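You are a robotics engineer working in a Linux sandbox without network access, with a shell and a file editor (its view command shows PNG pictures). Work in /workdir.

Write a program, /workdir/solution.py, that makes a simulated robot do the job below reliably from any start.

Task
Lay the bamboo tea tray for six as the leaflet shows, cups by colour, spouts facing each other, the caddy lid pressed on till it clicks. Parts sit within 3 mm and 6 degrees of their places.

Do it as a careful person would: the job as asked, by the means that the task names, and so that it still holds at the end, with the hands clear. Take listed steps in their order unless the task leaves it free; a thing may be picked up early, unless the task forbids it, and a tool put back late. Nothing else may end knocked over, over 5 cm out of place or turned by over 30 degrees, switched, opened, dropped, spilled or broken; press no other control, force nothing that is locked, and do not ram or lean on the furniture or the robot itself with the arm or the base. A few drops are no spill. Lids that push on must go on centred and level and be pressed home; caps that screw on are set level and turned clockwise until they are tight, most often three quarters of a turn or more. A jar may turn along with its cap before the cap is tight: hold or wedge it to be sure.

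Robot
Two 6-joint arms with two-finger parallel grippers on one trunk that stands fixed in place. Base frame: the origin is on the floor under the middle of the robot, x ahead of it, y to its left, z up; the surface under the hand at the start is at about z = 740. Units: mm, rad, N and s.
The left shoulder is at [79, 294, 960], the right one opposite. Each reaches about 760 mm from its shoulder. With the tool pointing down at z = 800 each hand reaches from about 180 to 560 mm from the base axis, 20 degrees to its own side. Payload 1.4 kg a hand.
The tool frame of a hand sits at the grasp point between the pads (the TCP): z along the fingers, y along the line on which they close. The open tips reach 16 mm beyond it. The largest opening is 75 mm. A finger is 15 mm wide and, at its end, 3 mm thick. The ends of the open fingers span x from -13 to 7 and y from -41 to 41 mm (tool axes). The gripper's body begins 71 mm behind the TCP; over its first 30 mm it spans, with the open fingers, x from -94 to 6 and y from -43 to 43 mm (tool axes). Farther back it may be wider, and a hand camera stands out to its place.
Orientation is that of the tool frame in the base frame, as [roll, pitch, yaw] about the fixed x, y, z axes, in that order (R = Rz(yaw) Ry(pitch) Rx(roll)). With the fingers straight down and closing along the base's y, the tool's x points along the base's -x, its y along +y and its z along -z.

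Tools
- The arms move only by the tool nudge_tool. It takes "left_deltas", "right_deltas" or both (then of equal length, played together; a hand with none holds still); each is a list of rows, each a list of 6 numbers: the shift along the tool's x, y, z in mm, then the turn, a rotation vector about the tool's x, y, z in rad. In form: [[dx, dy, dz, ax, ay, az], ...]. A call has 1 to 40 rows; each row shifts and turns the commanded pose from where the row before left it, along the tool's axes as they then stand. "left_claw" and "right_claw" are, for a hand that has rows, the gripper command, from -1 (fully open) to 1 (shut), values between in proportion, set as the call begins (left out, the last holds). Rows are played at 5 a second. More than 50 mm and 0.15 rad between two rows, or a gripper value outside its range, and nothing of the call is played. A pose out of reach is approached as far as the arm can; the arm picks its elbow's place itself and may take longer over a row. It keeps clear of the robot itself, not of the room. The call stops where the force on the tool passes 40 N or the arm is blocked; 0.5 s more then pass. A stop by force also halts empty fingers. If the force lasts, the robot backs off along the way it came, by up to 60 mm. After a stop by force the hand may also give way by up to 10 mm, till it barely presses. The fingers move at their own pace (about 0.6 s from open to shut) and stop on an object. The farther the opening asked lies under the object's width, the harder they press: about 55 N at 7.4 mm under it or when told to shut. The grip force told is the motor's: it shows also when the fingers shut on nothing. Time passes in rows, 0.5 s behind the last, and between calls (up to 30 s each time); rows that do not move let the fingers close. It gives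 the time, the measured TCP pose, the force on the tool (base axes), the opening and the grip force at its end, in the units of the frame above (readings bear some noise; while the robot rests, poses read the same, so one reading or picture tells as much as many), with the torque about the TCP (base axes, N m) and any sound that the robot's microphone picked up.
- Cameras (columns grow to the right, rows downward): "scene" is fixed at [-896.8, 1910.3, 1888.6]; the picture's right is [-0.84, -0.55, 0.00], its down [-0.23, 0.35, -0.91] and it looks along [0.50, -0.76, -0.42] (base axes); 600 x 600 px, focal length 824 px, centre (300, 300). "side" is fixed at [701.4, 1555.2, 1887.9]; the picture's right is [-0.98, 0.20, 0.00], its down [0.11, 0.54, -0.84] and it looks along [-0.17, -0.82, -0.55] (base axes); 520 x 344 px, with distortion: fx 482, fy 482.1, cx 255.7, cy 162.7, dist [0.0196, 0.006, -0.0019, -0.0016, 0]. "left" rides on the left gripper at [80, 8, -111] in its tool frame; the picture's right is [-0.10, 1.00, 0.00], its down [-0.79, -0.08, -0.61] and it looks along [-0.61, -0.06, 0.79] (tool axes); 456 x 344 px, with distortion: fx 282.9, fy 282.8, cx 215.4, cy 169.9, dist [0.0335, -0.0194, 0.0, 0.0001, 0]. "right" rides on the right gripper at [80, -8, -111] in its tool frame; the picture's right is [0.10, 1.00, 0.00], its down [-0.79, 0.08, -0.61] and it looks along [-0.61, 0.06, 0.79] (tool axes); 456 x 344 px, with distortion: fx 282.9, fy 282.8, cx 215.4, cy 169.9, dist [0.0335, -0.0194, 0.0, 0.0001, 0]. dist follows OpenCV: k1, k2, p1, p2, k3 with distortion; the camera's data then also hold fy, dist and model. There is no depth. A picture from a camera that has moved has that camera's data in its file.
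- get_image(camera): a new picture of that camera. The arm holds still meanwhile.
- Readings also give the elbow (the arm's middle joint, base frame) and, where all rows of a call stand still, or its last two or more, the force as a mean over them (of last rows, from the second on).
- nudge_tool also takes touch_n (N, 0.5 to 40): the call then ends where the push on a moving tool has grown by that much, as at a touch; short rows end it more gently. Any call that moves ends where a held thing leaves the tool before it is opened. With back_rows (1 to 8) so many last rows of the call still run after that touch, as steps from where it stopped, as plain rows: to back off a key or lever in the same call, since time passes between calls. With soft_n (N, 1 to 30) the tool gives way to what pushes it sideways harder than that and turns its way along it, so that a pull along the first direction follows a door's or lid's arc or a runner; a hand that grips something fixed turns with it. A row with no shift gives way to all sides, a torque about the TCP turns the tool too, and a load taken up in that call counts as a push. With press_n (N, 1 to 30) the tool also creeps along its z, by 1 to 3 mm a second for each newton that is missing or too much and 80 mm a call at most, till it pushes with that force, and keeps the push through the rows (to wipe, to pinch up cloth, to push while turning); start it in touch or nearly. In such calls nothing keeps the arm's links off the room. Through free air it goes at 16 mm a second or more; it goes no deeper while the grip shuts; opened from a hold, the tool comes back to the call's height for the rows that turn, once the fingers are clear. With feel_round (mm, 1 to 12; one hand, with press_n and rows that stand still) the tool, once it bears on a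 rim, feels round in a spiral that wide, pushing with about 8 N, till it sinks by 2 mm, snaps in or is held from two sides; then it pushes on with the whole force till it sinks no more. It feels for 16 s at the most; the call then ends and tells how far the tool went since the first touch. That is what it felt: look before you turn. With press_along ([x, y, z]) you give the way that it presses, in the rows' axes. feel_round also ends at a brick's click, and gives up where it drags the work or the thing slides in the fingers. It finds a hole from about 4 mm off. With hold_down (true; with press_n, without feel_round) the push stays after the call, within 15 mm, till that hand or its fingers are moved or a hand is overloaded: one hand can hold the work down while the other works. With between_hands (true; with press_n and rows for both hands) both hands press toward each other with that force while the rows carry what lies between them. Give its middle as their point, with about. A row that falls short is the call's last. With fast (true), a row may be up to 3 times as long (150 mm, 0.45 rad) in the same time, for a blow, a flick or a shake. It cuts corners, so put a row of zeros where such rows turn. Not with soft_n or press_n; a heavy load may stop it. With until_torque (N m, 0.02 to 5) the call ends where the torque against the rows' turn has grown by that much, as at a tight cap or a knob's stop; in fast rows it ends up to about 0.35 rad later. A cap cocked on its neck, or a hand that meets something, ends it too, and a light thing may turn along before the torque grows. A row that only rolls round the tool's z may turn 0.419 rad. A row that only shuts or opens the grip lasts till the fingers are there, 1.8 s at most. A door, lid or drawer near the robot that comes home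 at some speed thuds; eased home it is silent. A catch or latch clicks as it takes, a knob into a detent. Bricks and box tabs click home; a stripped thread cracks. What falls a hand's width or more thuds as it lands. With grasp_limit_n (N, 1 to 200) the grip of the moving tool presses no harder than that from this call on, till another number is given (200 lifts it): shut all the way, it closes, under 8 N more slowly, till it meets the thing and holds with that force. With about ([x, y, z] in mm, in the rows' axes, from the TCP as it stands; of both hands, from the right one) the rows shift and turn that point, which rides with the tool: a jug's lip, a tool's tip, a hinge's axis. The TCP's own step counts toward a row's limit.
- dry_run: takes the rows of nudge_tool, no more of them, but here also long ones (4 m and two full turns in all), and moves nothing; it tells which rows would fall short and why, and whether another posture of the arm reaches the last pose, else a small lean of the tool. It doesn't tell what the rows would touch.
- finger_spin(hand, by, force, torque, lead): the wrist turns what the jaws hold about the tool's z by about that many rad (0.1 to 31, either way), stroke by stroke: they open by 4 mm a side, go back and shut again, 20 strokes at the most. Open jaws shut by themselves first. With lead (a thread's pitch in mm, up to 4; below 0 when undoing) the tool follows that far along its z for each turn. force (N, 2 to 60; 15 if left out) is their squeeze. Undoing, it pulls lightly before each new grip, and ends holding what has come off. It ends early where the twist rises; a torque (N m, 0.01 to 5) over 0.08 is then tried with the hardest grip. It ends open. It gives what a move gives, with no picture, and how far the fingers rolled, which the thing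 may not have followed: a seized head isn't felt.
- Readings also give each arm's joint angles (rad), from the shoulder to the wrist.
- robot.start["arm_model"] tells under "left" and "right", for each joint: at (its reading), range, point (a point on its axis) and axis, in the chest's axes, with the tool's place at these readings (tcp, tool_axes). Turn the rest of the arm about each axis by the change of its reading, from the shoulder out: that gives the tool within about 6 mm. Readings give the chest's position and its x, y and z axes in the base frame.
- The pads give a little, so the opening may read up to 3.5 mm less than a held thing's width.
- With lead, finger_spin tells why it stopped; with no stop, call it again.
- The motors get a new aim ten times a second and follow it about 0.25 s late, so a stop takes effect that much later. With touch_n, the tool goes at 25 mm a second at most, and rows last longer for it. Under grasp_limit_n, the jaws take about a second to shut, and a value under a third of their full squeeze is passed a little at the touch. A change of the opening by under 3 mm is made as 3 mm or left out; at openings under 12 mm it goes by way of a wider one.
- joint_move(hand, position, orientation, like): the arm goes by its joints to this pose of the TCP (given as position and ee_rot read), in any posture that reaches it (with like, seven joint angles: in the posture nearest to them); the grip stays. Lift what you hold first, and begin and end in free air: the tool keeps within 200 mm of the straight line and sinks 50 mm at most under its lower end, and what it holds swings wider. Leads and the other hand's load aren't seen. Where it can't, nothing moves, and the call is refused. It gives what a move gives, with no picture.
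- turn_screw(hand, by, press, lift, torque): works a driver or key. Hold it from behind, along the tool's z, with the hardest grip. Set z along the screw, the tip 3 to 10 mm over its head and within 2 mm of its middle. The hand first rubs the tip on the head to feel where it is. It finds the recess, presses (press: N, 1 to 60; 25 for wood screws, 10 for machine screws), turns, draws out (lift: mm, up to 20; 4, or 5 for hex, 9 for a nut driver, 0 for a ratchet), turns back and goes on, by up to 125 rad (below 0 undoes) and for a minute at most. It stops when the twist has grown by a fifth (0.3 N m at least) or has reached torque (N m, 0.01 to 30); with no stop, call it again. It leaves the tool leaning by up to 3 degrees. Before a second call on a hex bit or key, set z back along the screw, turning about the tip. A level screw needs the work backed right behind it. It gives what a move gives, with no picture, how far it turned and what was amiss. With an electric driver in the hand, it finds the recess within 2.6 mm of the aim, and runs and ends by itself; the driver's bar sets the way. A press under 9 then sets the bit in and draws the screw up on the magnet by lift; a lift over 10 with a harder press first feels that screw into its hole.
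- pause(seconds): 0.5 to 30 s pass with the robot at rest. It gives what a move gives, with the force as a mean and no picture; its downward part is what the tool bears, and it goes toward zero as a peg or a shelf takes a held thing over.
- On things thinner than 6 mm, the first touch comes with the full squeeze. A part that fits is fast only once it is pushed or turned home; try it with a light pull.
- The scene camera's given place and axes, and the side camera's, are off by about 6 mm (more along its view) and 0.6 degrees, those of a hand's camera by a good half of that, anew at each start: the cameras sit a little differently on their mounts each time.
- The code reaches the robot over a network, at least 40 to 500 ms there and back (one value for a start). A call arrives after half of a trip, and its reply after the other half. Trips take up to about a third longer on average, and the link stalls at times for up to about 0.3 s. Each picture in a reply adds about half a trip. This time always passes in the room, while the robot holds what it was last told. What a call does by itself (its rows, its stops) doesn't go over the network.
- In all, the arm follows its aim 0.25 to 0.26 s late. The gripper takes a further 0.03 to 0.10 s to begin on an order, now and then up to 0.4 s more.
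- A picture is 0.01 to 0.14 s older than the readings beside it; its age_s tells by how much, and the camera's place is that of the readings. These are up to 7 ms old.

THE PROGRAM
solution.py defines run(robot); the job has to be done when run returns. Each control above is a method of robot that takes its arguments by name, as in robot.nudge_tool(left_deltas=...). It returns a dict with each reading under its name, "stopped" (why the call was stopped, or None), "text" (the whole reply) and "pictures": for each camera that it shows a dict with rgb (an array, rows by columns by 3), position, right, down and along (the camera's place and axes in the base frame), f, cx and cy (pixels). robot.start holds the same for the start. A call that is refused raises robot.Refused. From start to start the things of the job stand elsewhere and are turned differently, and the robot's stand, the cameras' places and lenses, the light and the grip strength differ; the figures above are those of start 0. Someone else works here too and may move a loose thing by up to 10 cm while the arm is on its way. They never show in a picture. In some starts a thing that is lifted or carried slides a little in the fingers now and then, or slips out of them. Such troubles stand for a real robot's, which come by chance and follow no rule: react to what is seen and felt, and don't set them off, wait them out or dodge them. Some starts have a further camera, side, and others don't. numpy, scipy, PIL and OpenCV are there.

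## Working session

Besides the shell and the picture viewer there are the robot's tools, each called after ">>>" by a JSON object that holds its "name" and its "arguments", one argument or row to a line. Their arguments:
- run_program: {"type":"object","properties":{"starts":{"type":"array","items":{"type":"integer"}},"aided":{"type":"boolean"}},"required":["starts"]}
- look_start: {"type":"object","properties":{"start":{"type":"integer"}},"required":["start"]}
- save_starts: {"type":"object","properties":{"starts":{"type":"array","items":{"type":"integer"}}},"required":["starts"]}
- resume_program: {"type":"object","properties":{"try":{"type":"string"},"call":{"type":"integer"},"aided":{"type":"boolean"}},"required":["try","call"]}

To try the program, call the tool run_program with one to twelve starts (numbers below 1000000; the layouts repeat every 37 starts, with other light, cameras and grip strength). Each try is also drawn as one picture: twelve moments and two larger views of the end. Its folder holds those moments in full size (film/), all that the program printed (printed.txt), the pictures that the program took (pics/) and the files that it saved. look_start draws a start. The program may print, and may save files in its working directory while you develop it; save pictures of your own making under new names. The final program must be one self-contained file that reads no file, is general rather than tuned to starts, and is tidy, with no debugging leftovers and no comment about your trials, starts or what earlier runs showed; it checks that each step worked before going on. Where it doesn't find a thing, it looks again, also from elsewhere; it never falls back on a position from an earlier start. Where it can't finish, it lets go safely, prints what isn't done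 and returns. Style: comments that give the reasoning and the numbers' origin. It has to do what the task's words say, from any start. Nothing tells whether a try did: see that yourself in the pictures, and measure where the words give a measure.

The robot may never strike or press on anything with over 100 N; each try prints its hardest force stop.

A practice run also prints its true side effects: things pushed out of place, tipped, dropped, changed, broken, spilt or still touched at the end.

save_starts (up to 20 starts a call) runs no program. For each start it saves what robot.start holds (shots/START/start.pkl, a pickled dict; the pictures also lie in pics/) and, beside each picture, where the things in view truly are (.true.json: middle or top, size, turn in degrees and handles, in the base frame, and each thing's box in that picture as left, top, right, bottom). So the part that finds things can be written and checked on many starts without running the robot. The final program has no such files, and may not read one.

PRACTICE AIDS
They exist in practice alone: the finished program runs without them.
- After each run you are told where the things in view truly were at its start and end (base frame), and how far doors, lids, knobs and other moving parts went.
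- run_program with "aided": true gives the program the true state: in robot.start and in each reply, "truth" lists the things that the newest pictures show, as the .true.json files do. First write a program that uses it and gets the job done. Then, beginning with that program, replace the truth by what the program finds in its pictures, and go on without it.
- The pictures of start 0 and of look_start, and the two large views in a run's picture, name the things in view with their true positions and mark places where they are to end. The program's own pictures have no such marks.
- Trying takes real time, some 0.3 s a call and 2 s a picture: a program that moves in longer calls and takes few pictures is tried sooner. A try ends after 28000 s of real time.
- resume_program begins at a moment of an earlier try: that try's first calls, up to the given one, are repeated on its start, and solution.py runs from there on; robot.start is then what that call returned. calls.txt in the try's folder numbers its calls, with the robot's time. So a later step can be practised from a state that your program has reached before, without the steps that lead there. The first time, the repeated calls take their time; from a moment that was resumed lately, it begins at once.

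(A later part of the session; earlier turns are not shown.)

```bash
cd /workdir && cat src/55_finding.py src/60_room.py src/65_planning.py
```

```text
# ---------------------------------------------------------------------------
# Finding parts: blobs of their colour are tried against their outline.
# ---------------------------------------------------------------------------

ON_TABLE = (10, 10, 0.3, 0.003, 0.003, 0.2)  # spread of a pose that is known to stand on a level surface


def tint_map(pictures, colour, xs, ys, height):
    """Over a level grid: the weighted sum of the pictures' likeness to a colour, and the sum of weights."""
    tinted, weight = 0.0, 0.0
    for picture in pictures:
        pixels, visible, distance = picture.from_above(xs, ys, height)
        share = visible * (300 / np.maximum(distance, 200)) ** 3
        tinted, weight = tinted + share * picture.tint(colour, pixels), weight + share
    return tinted, weight


def blobs(pictures, kind, area, floor):
    """Places in the area (x from, x to, y from, y to) that show a body of this kind's colour and size, best first."""
    pitch, score = 3.0, 0.0
    xs, ys = np.arange(*area[:2], pitch, np.float32), np.arange(*area[2:], pitch, np.float32)
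    for height, radius in kind.discs:
        tinted, weight = tint_map(pictures, kind.colour, xs, ys, floor + height)
        out = np.hypot(*np.mgrid[-15:16, -15:16]) * pitch / radius
        for region, sign in ((out < 0.9, 1), ((out > 1.15) & (out < 1.5), -1)):
            region = region / region.sum()
            score += sign * cv2.filter2D(tinted, -1, region) / (cv2.filter2D(weight, -1, region) + 0.03)
    score /= len(kind.discs)
    peaks = np.argwhere((score == cv2.dilate(score, np.ones((9, 9)))) & (score > 0.15))
    peaks = sorted(peaks, key=lambda peak: -score[tuple(peak)])
    return [upright([xs[row], ys[column], floor]) for row, column in peaks]


def tinted_share(pictures, thing, points_in, scene):
    """The mean likeness to the thing's colour over its visible points, as chosen by `points_in(picture)`."""
    tinted, count = 0.0, 0
    for picture in pictures:
        tool = picture.tool()
        seen = apply(inverse(picture.camera()) @ thing.pose(tool), points_in(picture))
        seen = seen[picture.shows(picture.project(seen)) & (seen[:, 2] > 30)]
        seen = seen[picture.unhidden(seen, [other for other in scene if other is not thing], tool)]
        if len(seen):
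            tinted += picture.tint(KINDS[thing.name].colour, picture.project(seen)).sum()
            count += len(seen)
    return tinted / max(count, 1)


def turn_to_fit(pictures, thing, scene):
    """Turn a pot or pitcher about its axis until handle and spout lie on its colour and edges."""
    start, trials = thing.pose(), []
    beads = thing.shape.beads[:, [0, 0, 1]] * [1, 0, 1]
    for yaw in np.arange(0, 2 * math.pi, 0.1):
        thing.put(start @ upright([0, 0, 0], yaw), ON_TABLE)
        trials.append((tinted_share(pictures, thing, lambda _: beads, scene), yaw))
    peaks = [trial for i, trial in enumerate(trials) if trial[0] >= max(trials[i - 1], trials[(i + 1) % len(trials)])[0]]
    fits = []
    for _, yaw in sorted(peaks, reverse=True)[:3]:
        thing.put(start @ upright([0, 0, 0], yaw), ON_TABLE)
        fit(pictures, [thing], [thing.error], FINE, scene)
        fits.append((merit(*support(pictures, thing, scene)), thing.pose()))
    thing.put(max(fits, key=lambda one: one[0])[1], ON_TABLE)


def colour_share(pictures, thing, scene):
    """How much of the area just inside the thing's outline has its colour."""
    middle = UP * np.mean(KINDS[thing.name].discs, axis=0)[0]
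    return tinted_share(pictures, thing, lambda picture: middle + 0.7 * (picture.outline(thing)[0] - middle), scene)


def best_views(pictures, thing, scene, count=4):
    """The nearest pictures that show the thing."""
    place = thing.pose()[:3, 3]
    pictures = sorted(pictures, key=lambda picture: np.linalg.norm(picture.camera()[:3, 3] - place))
    return list(itertools.islice((picture for picture in pictures if len(picture.outline(thing, scene)[0]) >= 12), count))


def try_out(pictures, name, guess, scene):
    """Fit a part of this kind near the guess; returns it and the pictures that show it best."""
    thing = Thing(name, KINDS[name].shape, guess, ON_TABLE)
    pictures = best_views(pictures, thing, scene)
    if thing.shape.tubes:
        # Handle and spout pull a blob aside, and would mislead the fit while their direction is unknown.
        body, fits = Thing(name, Turned(thing.shape.profile, thing.shape.marks)), []
        for shift in np.vstack([np.zeros(3), 8 * circle(4)]):
            body.put(shifted(guess, shift), ON_TABLE)
            fit(pictures, [body], [body.error], COARSE[2:], scene)
            fits.append((merit(*support(pictures, body, scene)), body.pose()))
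        score, thing.rest = max(fits, key=lambda one: one[0])
        if score > 0:
            turn_to_fit(pictures, thing, scene)
    else:
        fit(pictures, [thing], [thing.error], COARSE[2:], scene)
    thing.put(thing.pose(), ON_TABLE)
    return thing, pictures


def overlap(a, b):
    return flat_distance(a.pose(), b.pose()) < 0.8 * (a.shape.radius + b.shape.radius)


def find_parts(pictures, wanted, room, floor=TABLE):
    """Parts of the wanted kinds (name: how many) that stand at this level and are not yet known.

    Guesses are taken in the order of their merit, and each edge in a picture counts for one thing only."""
    scene, standing = room.things, room.standing()
    area = (room.near - 40, room.FAR, room.right - 40, room.left + 40)
    trials, parts = [], []
    for name, count in wanted.items():
        guesses = [guess for guess in blobs(pictures, KINDS[name], area, floor)
                   if room.bears(guess) and all(flat_distance(guess, thing.pose()) > 25 for thing in standing)]
        # Other kinds of the same colour take up some of the best places.
        rivals = sum(kind.count for other, kind in KINDS.items() if other != name and kind.colour == KINDS[name].colour)
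        trials += [try_out(pictures, name, guess, scene) for guess in guesses[:count + rivals + 2]]
    unclaimed = {picture: np.ones(picture.free.shape, np.float32) for picture in pictures}

    def claim(thing):
        for picture in pictures:
            pixels, shares = picture.bears_out(thing, scene + parts)
            for column, row in pixels[shares > 0.3].round().astype(int).tolist():
                cv2.circle(unclaimed[picture], (column, row), 3, 0, -1)

    def worth(thing, views):
        found = total = 0
        for picture in views:
            pixels, shares = picture.bears_out(thing, scene + parts)
            if len(shares):
                found += shares @ picture.colours(pixels[None], unclaimed[picture]).ravel().clip(0, 1)
                total += len(shares)
        return merit(found * min(1.0, colour_share(views, thing, scene + parts) / 0.4), total)

    for thing in standing:
        claim(thing)
    queue = [(worth(*trial), trial) for trial in trials]
    while queue:
        queue.sort(key=lambda entry: entry[0])
        _, (thing, views) = queue.pop()
        if (sum(part.name == thing.name for part in parts) == wanted[thing.name]
                or any(overlap(thing, other) for other in standing + parts)):
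            continue
        score = worth(thing, views)
        if queue and 4 < score < queue[-1][0]:
            queue.append((score, (thing, views)))
        elif score > 4:
            parts.append(thing)
            claim(thing)
    return parts


# ---------------------------------------------------------------------------
# The room: what stands where, and how far a hand keeps from it.
# ---------------------------------------------------------------------------

# Spheres (x, y, z, radius) in the tool frame round the gripper's body and the wrist, with some mm to spare.
HAND_BALLS = np.array([(x, y, -86, 19) for x in (-80, -56, -32, -8) for y in (-29, 0, 29)]
                      + [(-44, 0, -135, 56), (-82, 0, -160, 48), (-44, 0, -185, 50), (35, 0, -111, 14)], float)
CAMERA_RADIUS = 23.0
ON_TRAY = (0.7, 0.7, 0.4, 0.006, 0.006, 0.03)  # spread of a pose that was seen in its seat


class Room:
    FAR = 830.0  # no hand reaches a thing beyond this x
    WALL = 18.0  # the wall stands this far beyond the table's right end
    ORGANISER = 60.0  # height of the box at the left
    LEAFLET = 212.0  # half its width; it leans back by 45 degrees
    PLATFORM = np.array([150.0, 430.0, 835.0])  # front, half width and top of the plate that bears the arms

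    ARM_BASES = np.array([(60, 300, 1015, 72), (60, -300, 1015, 72)], float)
    OTHER_ARM = 290.0  # the parked arm keeps beyond this distance from the middle

    def __init__(self, tray):
        self.tray = tray
        holder = Thing("holder", HOLDER, pose([*Tray.HOLDER, Tray.DECK]), (0.01,) * 6, tray=tray)
        self.things = [tray, holder]

    def measure(self, pictures):
        """Find the table's edges, the organiser and the leaflet by their colours."""
        pitch = 4.0
        xs, ys = np.arange(100, 960, pitch, np.float32), np.arange(-760, 700, pitch, np.float32)

        def shares(colour):
            tinted, weight = tint_map(pictures, colour, xs, ys, TABLE)
            return np.float32((tinted + 0.0005) / (weight + 0.001))

        grey, wood, bamboo = shares("grey") - 0.5, shares("table"), shares("bamboo")
        middle, beside = (xs > 280) & (xs < 640), ys > self.tray.pose()[1, 3] + 220
        self.right = ys[np.cumsum(grey[middle].sum(0)[ys < -350]).argmax()] + pitch / 2
        self.near = xs[np.cumsum(grey[:, abs(ys) < 350].sum(1)[xs < 400]).argmax()] + pitch / 2
        self.left = ys[beside][np.cumsum((wood - bamboo)[middle].sum(0)[beside]).argmax()]
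        # The leaflet's foot is a white strip with bare table before and beside it.
        grey[(xs < self.near + 40)[:, None] | (ys < self.right + 8)] = -0.5
        grid = np.stack(np.meshgrid(np.arange(-24, 25), np.arange(-64, 65), [0], indexing="ij"), -1)[:, :, 0] * pitch
        trials = []
        for yaw in np.arange(-0.36, 0.37, 0.03):
            x, y, _ = np.abs(grid @ rot([0, 0, yaw]) - [10, 0, 0]).T
            strip = (x < 10) & (y < self.LEAFLET)
            template = np.float32(2 * strip) - ((x < 22) & (y < self.LEAFLET + 30) & ((grid @ rot([0, 0, yaw])).T[0] < 20))
            _, score, _, (column, row) = cv2.minMaxLoc(cv2.matchTemplate(grey, template.T, cv2.TM_CCORR))
            trials.append((score, upright([xs[row + 24], ys[column + 64], TABLE], yaw)))
        self.leaflet = max(trials, key=lambda trial: trial[0])[1]

    def standing(self):
        return [thing for thing in self.things[1:] if not thing.hand]

    def bears(self, place, margin=0.0):
        """Whether there is table, or the tray's deck, under this pose, with a margin all round."""
        x, y, z = place[:3, 3]
        on_tray = (np.abs(apply(inverse(self.tray.pose()), [x, y, z])[:2]) - Tray.HALF).max()
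        if z > TABLE + Tray.FLOOR / 2:
            return on_tray < -margin
        behind, across, _ = apply(inverse(self.leaflet), [x, y, z])
        return (min(x - self.near, self.FAR - x, y - self.right, self.left - y, on_tray) > margin
                and max(-behind, abs(across) - self.LEAFLET) > margin)

    def columns(self, but=()):
        """Upright cylinders (x, y, top, radius) round everything that stands about."""
        columns = [self.ARM_BASES]
        for thing in self.standing():
            if thing not in but:
                there, (x, radius, top) = thing.pose(), thing.shape.tops.T
                columns.append(np.column_stack([apply(there, np.column_stack([x, 0 * x, top])), radius]))
        return np.vstack(columns)

    def gaps(self, balls, columns, low=0):
        """Each sphere's distance from all else; the first `low` ones may come down to the table or the deck."""
        x, y, z, radius = balls.T
        under = z - radius - TABLE
        columns = columns[np.hypot(*(columns[:, :2] - balls[0, :2]).T) < 260]
        apart = np.hypot(x[:, None] - columns[:, 0], y[:, None] - columns[:, 1]) - radius[:, None] - columns[:, 3]
        things = np.maximum(apart, under[:, None] + TABLE - columns[:, 2]).min(1, initial=np.inf)
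        beside_tray = (np.abs(apply(inverse(self.tray.pose()), balls[:, :3])[:, :2]) - Tray.HALF).max(1) - radius
        may_sink = np.arange(len(balls)) < low
        tray = np.where(may_sink & (beside_tray < -8), np.inf, np.maximum(beside_tray, under - Tray.RIM))
        behind, across, _ = apply(inverse(self.leaflet), balls[:, :3]).T
        leaflet = np.maximum((z - TABLE - behind) / math.sqrt(2), np.abs(across) - self.LEAFLET) - radius
        platform = np.maximum(np.maximum(x - self.PLATFORM[0], np.abs(y) - self.PLATFORM[1]), z - self.PLATFORM[2])
        return np.min([things, tray, leaflet, platform - radius - 8, np.where(may_sink, np.inf, under),
                       y - radius - self.right + self.WALL,
                       np.maximum(self.left - y - radius, under - self.ORGANISER)], axis=0)

    def clearance(self, arm, tool, width, columns, low=False, held=None):
        """How far the hand, with what it holds, keeps from all else; if `low`, the fingers may be at the table."""
        balls = hand_balls(arm, tool, width)
        if held:
            balls = np.vstack([balls, part_balls(held.shape, held.pose(tool))])
        gaps = self.gaps(balls, columns, len(finger_balls(round(width))) if low else 0)
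        return np.minimum(gaps, arm.sign * balls[:, 1] - balls[:, 3] + self.OTHER_ARM).min()


@functools.lru_cache
def finger_balls(width):
    return Fingers(width).balls()


def hand_balls(arm, tool, width):
    balls = np.vstack([finger_balls(round(width)), HAND_BALLS, [*arm.told_mount[:3, 3], CAMERA_RADIUS]])
    return np.column_stack([apply(tool, balls[:, :3]), balls[:, 3]])


def part_balls(shape, there):
    """Spheres whose lowest points lie on the part's undersides."""
    x, radius, under = shape.undersides.T
    return np.column_stack([apply(there, np.column_stack([x, 0 * x, under])) + np.outer(radius, UP), radius])


# ---------------------------------------------------------------------------
# Planning: which arm holds a part how, so that it can both take it and set it down.
# ---------------------------------------------------------------------------

# The jaws stay level, so the tilt at which a part is taken is the one at which it is set down.
TILTS = np.array([-0.3, -0.15, 0, 0.1, 0.2, 0.3, 0.4, 0.5, 0.6, 0.7, 0.78, 0.86, 0.94, 1.02, 1.1, 1.2])
HEADINGS = np.arange(48) * 2 * math.pi / 48  # counted from the part's own x
PLAY = 7.0  # room between each open finger and the part
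HOVER = 45.0  # height above a grasp from which the part is looked at
AWKWARD = 4.0  # above this cost, setting the part down on the way is considered

# The tilt and the headings are indices; `spot` is where the part is set down if not in its seat.
Move = namedtuple("Move", "cost arm tilt pick_heading put_heading spot")


def opening_for(kind):
    return min(OPENING, kind.width + 2 * PLAY)


def grasp_pose(kind, there, heading, tilt):
    """The tool's pose for holding a part that stands `there`, with its axis through the middle of the pads."""
    ahead = np.interp(tilt, [-0.3, 0, 0.35], [-4, 1, 7])
    height = kind.tips + 16.6 * math.cos(tilt) + 5 * abs(math.sin(tilt))
    middle = apply(there, UP * (kind.tips + 5)) + UP * (height - kind.tips - 5)
    return tool_pose(middle - [ahead * math.cos(heading), ahead * math.sin(heading), 0], heading, tilt)


def grasp_costs(room, arm, part, there, own_clearance=True):
    """For each tilt and heading, how awkward it is to hold the part there; infinite where it can't be done."""
    kind, costs = KINDS[part.name], np.full((len(TILTS), len(HEADINGS)), np.inf)
    columns = room.columns(but=[part])
    x, radius, top = part.shape.tops[part.shape.tops[:, 0] != 0].T
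    if own_clearance:
        columns = np.vstack([columns, np.column_stack([apply(there, np.column_stack([x, 0 * x, top])), radius])])
    # What the part sits in lies right under the fingertips by design.
    columns = columns[np.hypot(*(columns[:, :2] - there[:2, 3]).T) > 8]
    footing = inverse(arm.footing())
    for j, heading in enumerate(HEADINGS + yaw_of(there)):
        for i, tilt in enumerate(TILTS):
            tool = grasp_pose(kind, there, heading, tilt)
            q = arm.joints(footing @ tool)
            spare = min((q - JOINT_LOW).min(), (JOINT_HIGH - q).min())
            if spare < 0.02 or not arm.reaches(shifted(tool, HOVER * UP)):
                continue
            gap = room.clearance(arm, tool, opening_for(kind), columns, low=True)
            if gap > 1:
                # A tilted camera sees the table badly; a nearly straight elbow and a turned wrist steer badly.
                costs[i, j] = (3 * (tilt - 0.1) ** 2 + 0.25 * q[5] ** 2 + 0.5 * q[4] ** 2
                               + 10 * max(0, 0.45 - spare) ** 2 + 12 / gap ** 1.5)
    return costs


def best_move(arm, part, pick_costs, put_costs, spot=None):
    """The cheapest pair of grasps; a part with a spout has to be held the same way at both ends."""
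    if part.shape.tubes:
        i, j = np.unravel_index((pick_costs + put_costs).argmin(), pick_costs.shape)
        k = j
    else:
        i = (pick_costs.min(1) + put_costs.min(1)).argmin()
        j, k = pick_costs[i].argmin(), put_costs[i].argmin()
    return Move(pick_costs[i, j] + put_costs[i, k], arm, i, j, k, spot)


def cheapest(moves):
    return min(moves, key=lambda move: move.cost)


def free_spots(room, part):
    """Bare places on the table and on the tray's deck, spread out, the roomiest first."""
    tray, columns = room.tray.pose(), room.columns(but=[part])
    grid = [upright([x, y, TABLE]) for x in range(220, 700, 20) for y in range(-420, 421, 20)]
    # The flat stretches of the deck between the recesses.
    grid += [upright(apply(tray, [x, y, Tray.DECK])) for x in (-46, 46) for y in (-56, 26)]
    rooms = [((np.hypot(*(columns[:, :2] - spot[:2, 3]).T) - columns[:, 3]).min(), spot)
             for spot in grid if room.bears(spot, part.shape.radius + 15)]
    spots = []
    for free, spot in sorted(rooms, key=lambda entry: -entry[0]):
        if free > part.shape.extent + 8 and all(flat_distance(spot, other) > 70 for other in spots):
            spots.append(spot)
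    return spots


def by_way_of_spot(room, part, pick_costs, put_costs):
    """The first leg of the cheapest way by a spot where the part is set down and taken anew, by either arm.

    The costs are given for each arm. If no way leads on to the seat, any spot that can be reached is named."""
    ways = []
    for spot in free_spots(room, part):
        costs = {arm: grasp_costs(room, arm, part, spot, own_clearance=False) for arm in put_costs}
        for turn in range(0, len(HEADINGS), 2) if part.shape.tubes else [0]:
            turned = {arm: np.roll(cost, -turn, axis=1) for arm, cost in costs.items()}
            there = spot @ upright([0, 0, 0], HEADINGS[turn])
            first = cheapest(best_move(arm, part, cost, turned[arm], there) for arm, cost in pick_costs.items())
            second = cheapest(best_move(arm, part, turned[arm], cost) for arm, cost in put_costs.items())
            ways.append(first._replace(cost=first.cost + min(second.cost, 100) + 1))
    return cheapest(ways) if ways else Move(np.inf, *[None] * 5)


def raised(arm, tool, level):
    """The pose straight above this one at the level, or as near to it as the arm reaches."""
    for rise in np.arange(level - tool[2, 3], 0, -10):
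        if arm.reaches(shifted(tool, rise * UP)):
            return shifted(tool, rise * UP)
    return tool


def route(room, arm, goal, width):
    """Joint readings for a way up, across and down to the goal that keeps 20 mm from everything if it can."""
    start, columns, ways = arm.tool(), room.columns(), []
    for level in (0, 830, 860, 890, 920):
        ends = raised(arm, start, level), raised(arm, goal, level)
        first, last = (arm.reading_for(end) for end in ends)
        # An arch of the shoulder lifts the hand and draws it in, away from the wall and the leaflet.
        for arch in (0.0, 0.2, 0.4):
            def at(share):
                lift = arch * math.sin(math.pi * share) * np.array([0, -1, 0, 1, 0, 0])
                return np.clip(first + share * (last - first) + lift, JOINT_LOW - 0.1, JOINT_HIGH + 0.05)

            tools = [arm.tool_at(at(share), arm.local_error) for share in np.linspace(0, 1, 21)]
            gaps = np.array([room.clearance(arm, tool, width, columns, held=arm.holds) for tool in tools])
            length = sum(max(np.linalg.norm(b[:3, 3] - a[:3, 3]), 320 * np.linalg.norm(turn_of(a[:3, :3].T @ b[:3, :3])))
                         for a, b in zip(tools, tools[1:]))
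            climb = ends[0][2, 3] - start[2, 3] + ends[1][2, 3] - goal[2, 3]
            ways.append(((np.maximum(20 - gaps, 0) ** 2).sum() + 0.05 * (length + climb), gaps.min(), ends,
                         [at(share) for share in paced(length, 38)]))
    _, gap, ends, across = min(ways, key=lambda way: way[0])
    if gap < -5:
        raise Trouble("there is no free way")
    up = arm.line(start, ends[0], 30) if ends[0] is not start else []
    down = arm.line(ends[1], goal, 30) if ends[1] is not goal else []
    return up + across + down
```

```bash
cd /workdir && cat src/70_watching.py src/80_handling.py
```

```text
# ---------------------------------------------------------------------------
# Keeping track: the first survey, a look before each step, and the search for what has gone.
# ---------------------------------------------------------------------------

# Views for the left arm (place, heading, tilt, opening), mirrored for the right one. The first show the
# tray from differing postures, the others the table beside it; shut fingers hide other strips than open ones.
SURVEY = [((300, 140, 965), -0.55, 0.05, 75), ((340, -30, 900), -0.25, 0.3, 75), ((440, 130, 920), -1.3, 0.1, 75),
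          ((520, 190, 915), 0.9, 0.2, 13), ((480, 290, 920), 0.0, 0.25, 13), ((320, 320, 970), 0.0, 0.05, 13),
          ((310, 190, 960), 1.25, 0.0, 13), ((430, 370, 930), 0.0, 0.1, 75), ((250, 370, 950), 0.0, -0.1, 75)]
# Spreads of poses: of the tray and a part as last seen, of a part in the fingers, of one just let go.
TRAY_SEEN = (1.5, 1.5, 0.1, 0.0005, 0.0005, 0.005)
SEEN = (1.5, 1.5, 0.3, 0.003, 0.003, 0.03)
IN_HAND = (2, 2, 2, 0.03, 0.03, 0.05)
LET_GO = (3, 3, 3, 0.06, 0.06, 0.1)
# The share of its outline that a picture bears out is above 0.5 for a thing that is there and below 0.3 if not.
PRESENT = 0.42


def borne_out(pictures, thing, scene):
    found, total = support(pictures, thing, scene)
    return found / max(total, 1)


def refit(picture, thing, scene, spread, guesses):
    """Fit a thing by itself from several first guesses, and keep the result if the picture bears it out."""
    rest, error, trials = thing.rest, thing.error, []
    for guess in guesses:
        thing.put(rest @ small(error.value) @ guess, spread)
        fit([picture], [thing], [thing.error], COARSE[1:], scene)
        found, total = support([picture], thing, scene)
        trials.append((found / max(total, 15), thing.rest @ small(thing.error.value)))
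        if trials[-1][0] > 0.65:
            break
    share, best = max(trials, key=lambda trial: trial[0])
    thing.rest, thing.error = (best, Unknown(error.spread)) if share > PRESENT else (rest, error)
    return share > PRESENT


class Watcher:
    """Knows where everything is, and moves the hands about among it."""

    def __init__(self, robot):
        self.robot, self.arms = robot, [Arm(robot, "left"), Arm(robot, "right")]
        self.room = None
        self.doubted = []  # things that a picture did not show where they were
        self.last_seen = []  # places near which something has to be looked for

    def picture(self, arm):
        return Picture(arm, self.robot.get_image(camera=arm.name)["pictures"][arm.name])

    def survey(self):
        """Calibrate both arms and find the tray and the parts; False if the pictures don't agree."""
        self.room, pictures, trays = None, [], []
        views = {arm: [self.picture(arm)] for arm in self.arms}
        self.arms[1].glide(self.arms[1].park)
        for arm in self.arms:
            for (x, y, z), heading, tilt, width in SURVEY:
                arm.glide(tool_pose([x, y * arm.sign, z], heading * arm.sign, tilt), claw=claw_for(width))
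                views[arm].append(self.picture(arm))
            arm.glide(arm.park)
            calibrate_mount(arm, views[arm])
            trays.append(calibrate_joints(arm, views[arm]))
            pictures += views[arm]
        if any(seen is None for seen in trays) or flat_distance(*trays) > 25:
            return False
        # Each arm's errors are bent until it sees the tray midway between the two findings.
        common = upright((trays[0][:3, 3] + trays[1][:3, 3]) / 2, yaw_of(blend(*trays, 0.5)))
        tray = Thing("tray", Tray())
        for arm, seen in zip(self.arms, trays):
            tray.put(seen, (0.1, 0.1, 0.1, 0.0005, 0.0005, 0.0005))
            offset = inverse(seen) @ common
            tray.error.mean = np.concatenate([offset[:3, 3], turn_of(offset[:3, :3])])
            fit(views[arm], [tray], [tray.error, arm.joint_error] + [one.slack for one in views[arm]], (6, 6, 4, 3))
            calibrate_colour(arm, views[arm], tray)
        tray.put(common, TRAY_SPREAD)
        self.room = Room(tray)
        self.adjust(pictures, FINE)
        # A tray that was moved meanwhile leaves some pictures at odds with the rest.
        if any(total > 100 and found < PRESENT * total for found, total in (support([one], tray) for one in pictures)):
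            return False
        self.room.measure(pictures)
        for _ in range(2):
            if self.find_missing(pictures):
                self.adjust(pictures, COARSE[2:])
        for thing in self.room.things:
            if not thing.tray:
                thing.put(thing.pose(), TRAY_SEEN if thing is tray else SEEN)
        return True

    def adjust(self, pictures, reaches):
        """Fit all things and both arms' errors to all pictures at once."""
        things = self.room.things
        unknowns = [thing.error for thing in things] + [picture.slack for picture in pictures]
        unknowns += [error for arm in self.arms for error in (arm.joint_error, arm.mount_error)]
        fit(pictures, things, unknowns, reaches, things, fingers=True)

    def missing(self):
        names = [thing.name for thing in self.room.things]
        return {name: kind.count - names.count(name) for name, kind in KINDS.items() if names.count(name) < kind.count}

    def find_missing(self, pictures, floors=(TABLE,)):
        """Add the missing parts that these pictures show, and return them."""
        room, known = self.room, len(self.room.things)
        for floor in floors:
            wanted = {name: count for name, count in self.missing().items() if KINDS[name].colour}
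            room.things += find_parts(pictures, wanted, room, floor) if wanted else []
        # The brush has the table's colour; it is found by its stand.
        for stand in [thing for thing in room.things if thing.name == "brush stand" and "brush" in self.missing()]:
            brush = Thing("brush", BRUSH, shifted(stand.pose(), 5 * UP), (1.5, 1.5, 0.5, 0.04, 0.04, 0.1))
            views = best_views(pictures, brush, room.things)
            fit(views, [brush], [brush.error], FINE, room.things)
            if borne_out(views, brush, room.things) > 0.3:
                room.things.append(brush)
        return room.things[known:]

    def look(self, arm, focus=None):
        """Take a picture and bring up to date where the hand is, how it holds its part, and all in view."""
        picture, scene, held = self.picture(arm), self.room.things, arm.holds
        slack = picture.slack
        slack.mean, slack.value = arm.local_error, arm.local_error.copy()
        if held:
            across = inverse(held.rest)[:3, 1]  # a part slides down in the fingers, or swings about their pads
            guesses = [pose(), pose(-6 * UP), pose(-12 * UP)] + [pose(axes=rot(turn * across)) for turn in (-0.2, 0.2)]
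            if borne_out([picture], held, scene) < 0.65 and not refit(picture, held, scene, LET_GO, guesses):
                self.doubted.append(held)
        in_view = [thing for thing in scene if not thing.hand and len(picture.outline(thing, scene)[0]) >= 12]
        fit([picture], [thing for thing in in_view if thing is not focus] or in_view, [slack], COARSE[2:], scene)
        if np.linalg.norm((picture.tool() - arm.tool())[:3, 3]) > 8:  # more than the arm errs by: a thing has moved
            slack.value = slack.mean.copy()
        for thing in in_view[:]:
            found, total = support([picture], thing, scene)
            near = np.linalg.norm(picture.camera()[:3, 3] - thing.pose()[:3, 3]) < 400 or thing is self.room.tray
            if thing is focus or (near and total >= 30 and found < PRESENT * total and thing.false_alarms < 2):
                spread = np.maximum(thing.error.spread, TRAY_SPREAD if thing is self.room.tray else ON_TABLE)
                guesses = [pose()] + [pose(6 * way) for way in circle(4)]
                if thing.name != "holder" and not refit(picture, thing, scene, spread, guesses):
                    self.doubted.append(thing)
                    in_view.remove(thing)
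        if focus and focus not in in_view and focus not in self.doubted:
            self.doubted.append(focus)
        in_view += [held] if held else []
        fit([picture], in_view, [slack] + [thing.error for thing in in_view], FINE[1:], scene)
        arm.local_error = slack.value
        return picture

    def check(self, arm, focus=None):
        """Look, and break off the step if anything is not where it was."""
        self.look(arm, focus)
        if self.doubted:
            raise Trouble("the " + self.doubted[0].name + " is not where it was")

    def travel(self, arm, goal, width=None):
        """Park the other arm and move this one to a pose, setting the opening of its empty fingers."""
        for other in self.arms:
            if other is not arm and flat_distance(other.tool(), other.park) > 25:
                self.drive(other, other.park)
        self.drive(arm, goal, width)

    def drive(self, arm, goal, width=None):
        if flat_distance(arm.tool(), goal) > 60:
            arm.local_error = np.zeros(6)  # it held for the old posture only
        options = {} if width is None or arm.holds else {"claw": claw_for(width)}
        self.went(arm, arm.follow(route(self.room, arm, goal, max(arm.width, width or 0)), **options))

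    def went(self, arm, completed):
        """Check a move: that the part is still in the fingers, and that nothing stopped the arm."""
        part = arm.holds
        if part and arm.width < KINDS[part.name].width / 2:
            self.last_seen.append(part.pose())
            self.room.things.remove(part)
            arm.holds = part.hand = None
            raise Trouble("the " + part.name + " slipped out of the fingers")
        if not completed:
            raise Trouble("the " + arm.name + " arm was stopped")

    def view_of(self, place, arm):
        """A pose from which the camera sees the table round a place ahead of the fingertips."""
        way = place[:2, 3] - arm.base[:2]
        heading = math.atan2(way[1], way[0])
        for back, tilt in ((95, 0.1), (40, -0.05), (130, 0.2), (170, 0.3), (230, 0.4), (290, 0.55)):
            tool = tool_pose([*place[:2, 3] - back * way / np.linalg.norm(way), 930], heading, tilt)
            if arm.reaches(tool) and self.room.clearance(arm, tool, OPENING, self.room.columns(), held=arm.holds) > 15:
                return tool

    def look_at(self, place):
        """Look at a place with the nearer arm (or the one that holds a part); None if it can't be seen."""
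        arm = next((arm for arm in self.arms if arm.holds), self.arms[int(place[1, 3] < 0)])
        tool = self.view_of(place, arm)
        if tool is not None:
            self.travel(arm, tool, OPENING)
            return self.look(arm)

    def relocate_tray(self, picture):
        """Find the tray anew; what lies on it has gone along."""
        tray = self.room.tray
        guesses = [inverse(tray.pose()) @ guess for guess in tray_guesses(picture, 3)]
        guesses = [guess for guess in guesses if abs(yaw_of(guess)) < 0.9]
        picture.slack.value = np.zeros(6)
        picture.arm.local_error = np.zeros(6)
        return refit(picture, tray, self.room.things, TRAY_SPREAD, guesses + [pose()])

    def search(self, wanted):
        """Clear up all doubts and look for what is missing: near its last place first, then all over the table.

        The wide search is made only while one of the `wanted` kinds is missing."""
        room, pictures = self.room, []
        for _ in range(3):
            for offset in np.vstack([np.zeros(3), 60 * circle(4)]) if room.tray in self.doubted else []:
                picture = self.look_at(shifted(room.tray.pose(), offset))
                if picture and self.relocate_tray(picture):
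                    self.doubted.clear()
                    break
            if room.tray in self.doubted:
                raise Trouble("the tray can't be found")
            for thing in [thing for thing in dict.fromkeys(self.doubted) if not thing.hand]:
                picture = self.look_at(thing.pose())
                if room.tray in self.doubted:
                    break
                self.doubted = [other for other in self.doubted if other is not thing]
                if picture is None or borne_out([picture], thing, room.things) > PRESENT:
                    thing.false_alarms += 1
                else:
                    pictures.append(picture)
                    self.last_seen.append(thing.pose())
                    room.things.remove(thing)
        self.doubted.clear()
        places = [shifted(place, offset) for offset in np.vstack([np.zeros(3), 70 * circle(4)]) for place in self.last_seen]
        wide = [pose([x, y * sign, TABLE]) for sign in (1, -1) for x, y in
                ((300, 200), (300, 400), (480, 420), (620, 380), (600, 200), (450, 250), (420, 20), (620, 20))]
        self.last_seen = []
        for number, place in enumerate(places + wide):
            if not self.missing() or (number >= len(places) and not set(wanted) & set(self.missing())):
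                break
            picture = self.look_at(place)
            pictures += [picture] if picture else []
            for part in self.find_missing(pictures, (TABLE, TABLE + Tray.DECK)):
                on_tray = part.pose()[2, 3] > TABLE + Tray.FLOOR / 2
                part.move(part.pose(), SEEN, tray=room.tray if on_tray else None)
# ---------------------------------------------------------------------------
# Handling: taking a part, setting it down or into its seat, pressing the caddy's lid home.
# ---------------------------------------------------------------------------

SQUEEZE = 25  # N; ample for the heaviest part, and gentle to the thin ones
ORIGIN = np.zeros(3)


class Seat:
    """Where a part belongs: a place on the tray, or a height in the part of the seat `under` it."""

    def __init__(self, name, place, depth, under=None, yaw=0.0):
        self.name, self.rest, self.depth, self.under = name, upright(place, yaw), depth, under
        self.part = None

    def pose(self, tray):
        if self.under is None:
            return tray.pose() @ self.rest
        return (self.under.part.pose() if self.under.part else self.under.pose(tray)) @ self.rest


def heading_of(tool):
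    return math.atan2(-tool[0, 1], tool[1, 1])


class Handler(Watcher):
    def pick(self, part, move):
        arm, kind, planned = move.arm, KINDS[part.name], part.pose()
        heading, tilt = HEADINGS[move.pick_heading] + yaw_of(planned), TILTS[move.tilt]
        grasp = grasp_pose(kind, planned, heading, tilt)
        above = raised(arm, grasp, grasp[2, 3] + max(HOVER, part.shape.height - kind.tips + 15))
        self.travel(arm, above, opening_for(kind))
        self.check(arm, part)
        if flat_distance(part.pose(), planned) > 6 or (part.shape.tubes and abs(yaw_of(inverse(planned) @ part.pose())) > 0.12):
            raise Trouble("the " + part.name + " has been moved")
        place = grasp_pose(kind, part.pose(), heading, tilt)[:3, 3]
        try:
            self.went(arm, arm.creep(ORIGIN, place + UP * max(12, above[2, 3] - place[2] - 20), 12))
            self.went(arm, arm.creep(ORIGIN, place + 8 * UP, 12))
            if np.linalg.norm(arm.tool()[:3, 3] - place - 8 * UP) > 5:
                raise Trouble("a finger has met something")
            self.went(arm, arm.creep(ORIGIN, place, 5))
            arm.grip(0, grasp_limit_n=SQUEEZE)
            if abs(arm.width - kind.width) > 6:
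                self.doubted.append(part)
                arm.grip(opening_for(kind))
                raise Trouble("the fingers have missed the " + part.name)
            # Shutting has centred the part between the pads.
            tool, there = arm.tool(), part.pose()
            aside = (apply(there, UP * kind.tips) - tool[:3, 3]) @ tool[:3, 1]
            part.move(shifted(there, -aside * tool[:3, 1]), IN_HAND, hand=arm)
            arm.holds = part
        finally:
            self.rise(arm)

    def rise(self, arm):
        """Lift the hand straight up, slowly at first."""
        start = arm.tool()[:3, 3]
        self.went(arm, arm.follow([arm.bringing(ORIGIN, start + UP * height) for height in (2, 6, 13, 23, 35, 43, HOVER)]))

    def holding_over(self, arm, there, heading):
        """The tool's pose that has the held part upright at `there`, or turned for this heading if it is round."""
        grip = inverse(arm.holds.pose()) @ arm.tool()
        yaw = yaw_of(there) if arm.holds.shape.tubes else heading - heading_of(grip)
        return upright(there[:3, 3], yaw) @ grip

    def run_up(self, arm, low):
        """The readings from which each joint goes to `low` one way only, by more than any late correction.

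        The way in is then 22 mm long, and ends with every joint's friction on a known side."""
        way = low - arm.reading_for(shifted(arm.tool_at(low, arm.local_error), 20 * UP))
        way[0] = math.copysign(0.014, low[0])
        way[2] = math.copysign(max(abs(way[2]), 0.03), way[2])
        way[3:] = -way[1] - way[2], 0, 0
        return low - way

    def foot(self, arm):
        return (inverse(arm.tool()) @ arm.holds.pose())[:3, 3]

    def bring_over(self, arm, goal, heading):
        """Carry the held part to above `goal()`, look, and set it upright if it leans or is turned."""
        for attempt in range(3):
            tool = self.holding_over(arm, shifted(goal(), 3 * UP), heading)
            if not arm.reaches(tool, -0.08):
                raise Trouble("the place is out of reach as the part is held")
            start = arm.tool_at(self.run_up(arm, arm.reading_for(tool)), arm.local_error)
            if attempt:
                self.went(arm, arm.glide(start, 12))
            else:
                self.travel(arm, start)
            planned = goal()
            self.check(arm)
            if flat_distance(goal(), planned) > 10:
                raise Trouble("the place has been moved")
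            turn = turn_of(arm.tool()[:3, :3] @ self.holding_over(arm, goal(), heading)[:3, :3].T)
            if math.hypot(turn[0], turn[1]) < 0.03 and (abs(turn[2]) < 0.045 or not arm.holds.shape.tubes):
                return

    def let_go(self, arm):
        part = arm.holds
        part.move(part.pose(), LET_GO)
        arm.holds = None
        arm.grip(min(OPENING, arm.width + 12))
        self.rise(arm)

    def set_down(self, part, move):
        """Set the held part down on a free spot."""
        arm = move.arm
        self.bring_over(arm, lambda: move.spot, HEADINGS[move.put_heading] + yaw_of(move.spot))
        self.went(arm, arm.creep(self.foot(arm), move.spot[:3, 3] + 5 * UP, 10))
        self.went(arm, arm.creep(self.foot(arm), move.spot[:3, 3] - 2.5 * UP, 3, touching=True))
        self.let_go(arm)
        there = part.pose()
        on_tray = move.spot[2, 3] > TABLE + Tray.FLOOR / 2
        part.move(upright([*there[:2, 3], move.spot[2, 3]], yaw_of(there)), SEEN, tray=self.room.tray if on_tray else None)

    def insert(self, part, move, seat):
        """Lower the held part into its seat, let go, and look whether it sits."""
        arm, tray = move.arm, self.room.tray

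        def mouth():
            return shifted(seat.pose(tray), seat.depth * UP)

        heading = HEADINGS[move.put_heading] + yaw_of(mouth())
        self.bring_over(arm, mouth, heading)
        # The fingertips stay above the seat's rim; where they allow it, the part is pushed 3 mm too far, about 1 N.
        lowest = max(-3.0, seat.depth - KINDS[part.name].tips + 0.5)
        bias = np.zeros(3)
        for attempt in range(6):
            if attempt:
                low = arm.bringing(self.foot(arm), mouth()[:3, 3] + 3 * UP - bias)
                clear = arm.bringing(self.foot(arm), part.pose()[:3, 3] * [1, 1, 0] + UP * (mouth()[2, 3] + 8))
                self.went(arm, arm.follow([clear, self.run_up(arm, low)]))
            self.went(arm, arm.creep(self.foot(arm), mouth()[:3, 3] + 3 * UP - bias, 7))
            self.check(arm)
            miss = (part.pose() - mouth())[:3, 3] * [1, 1, 0]
            if np.linalg.norm(miss) > 0.8 + 0.2 * attempt:
                bias += 0.6 * miss if attempt else 0
                continue
            self.went(arm, arm.creep(self.foot(arm), seat.pose(tray)[:3, 3] + miss + lowest * UP, 4, touching=True))
            if part.pose()[2, 3] - seat.pose(tray)[2, 3] < (max(lowest, 0) + seat.depth) / 2:
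                break
        else:
            self.rise(arm)
            raise Trouble("the " + part.name + " does not go into its seat")
        self.let_go(arm)
        part.move(upright(seat.pose(tray)[:3, 3] + miss, yaw_of(part.pose())), LET_GO, tray=tray)
        self.check(arm, part)

    def sits(self, part, seat):
        """Whether the part is down in its seat; the task allows 3 mm and 6 degrees."""
        offset = inverse(seat.pose(self.room.tray)) @ part.pose()
        return (math.hypot(*offset[:2, 3]) < 2.9 and abs(offset[2, 3]) < 2.2 and lean_of(offset) < 0.08
                and (abs(yaw_of(offset)) < 0.085 or not part.shape.tubes))
```

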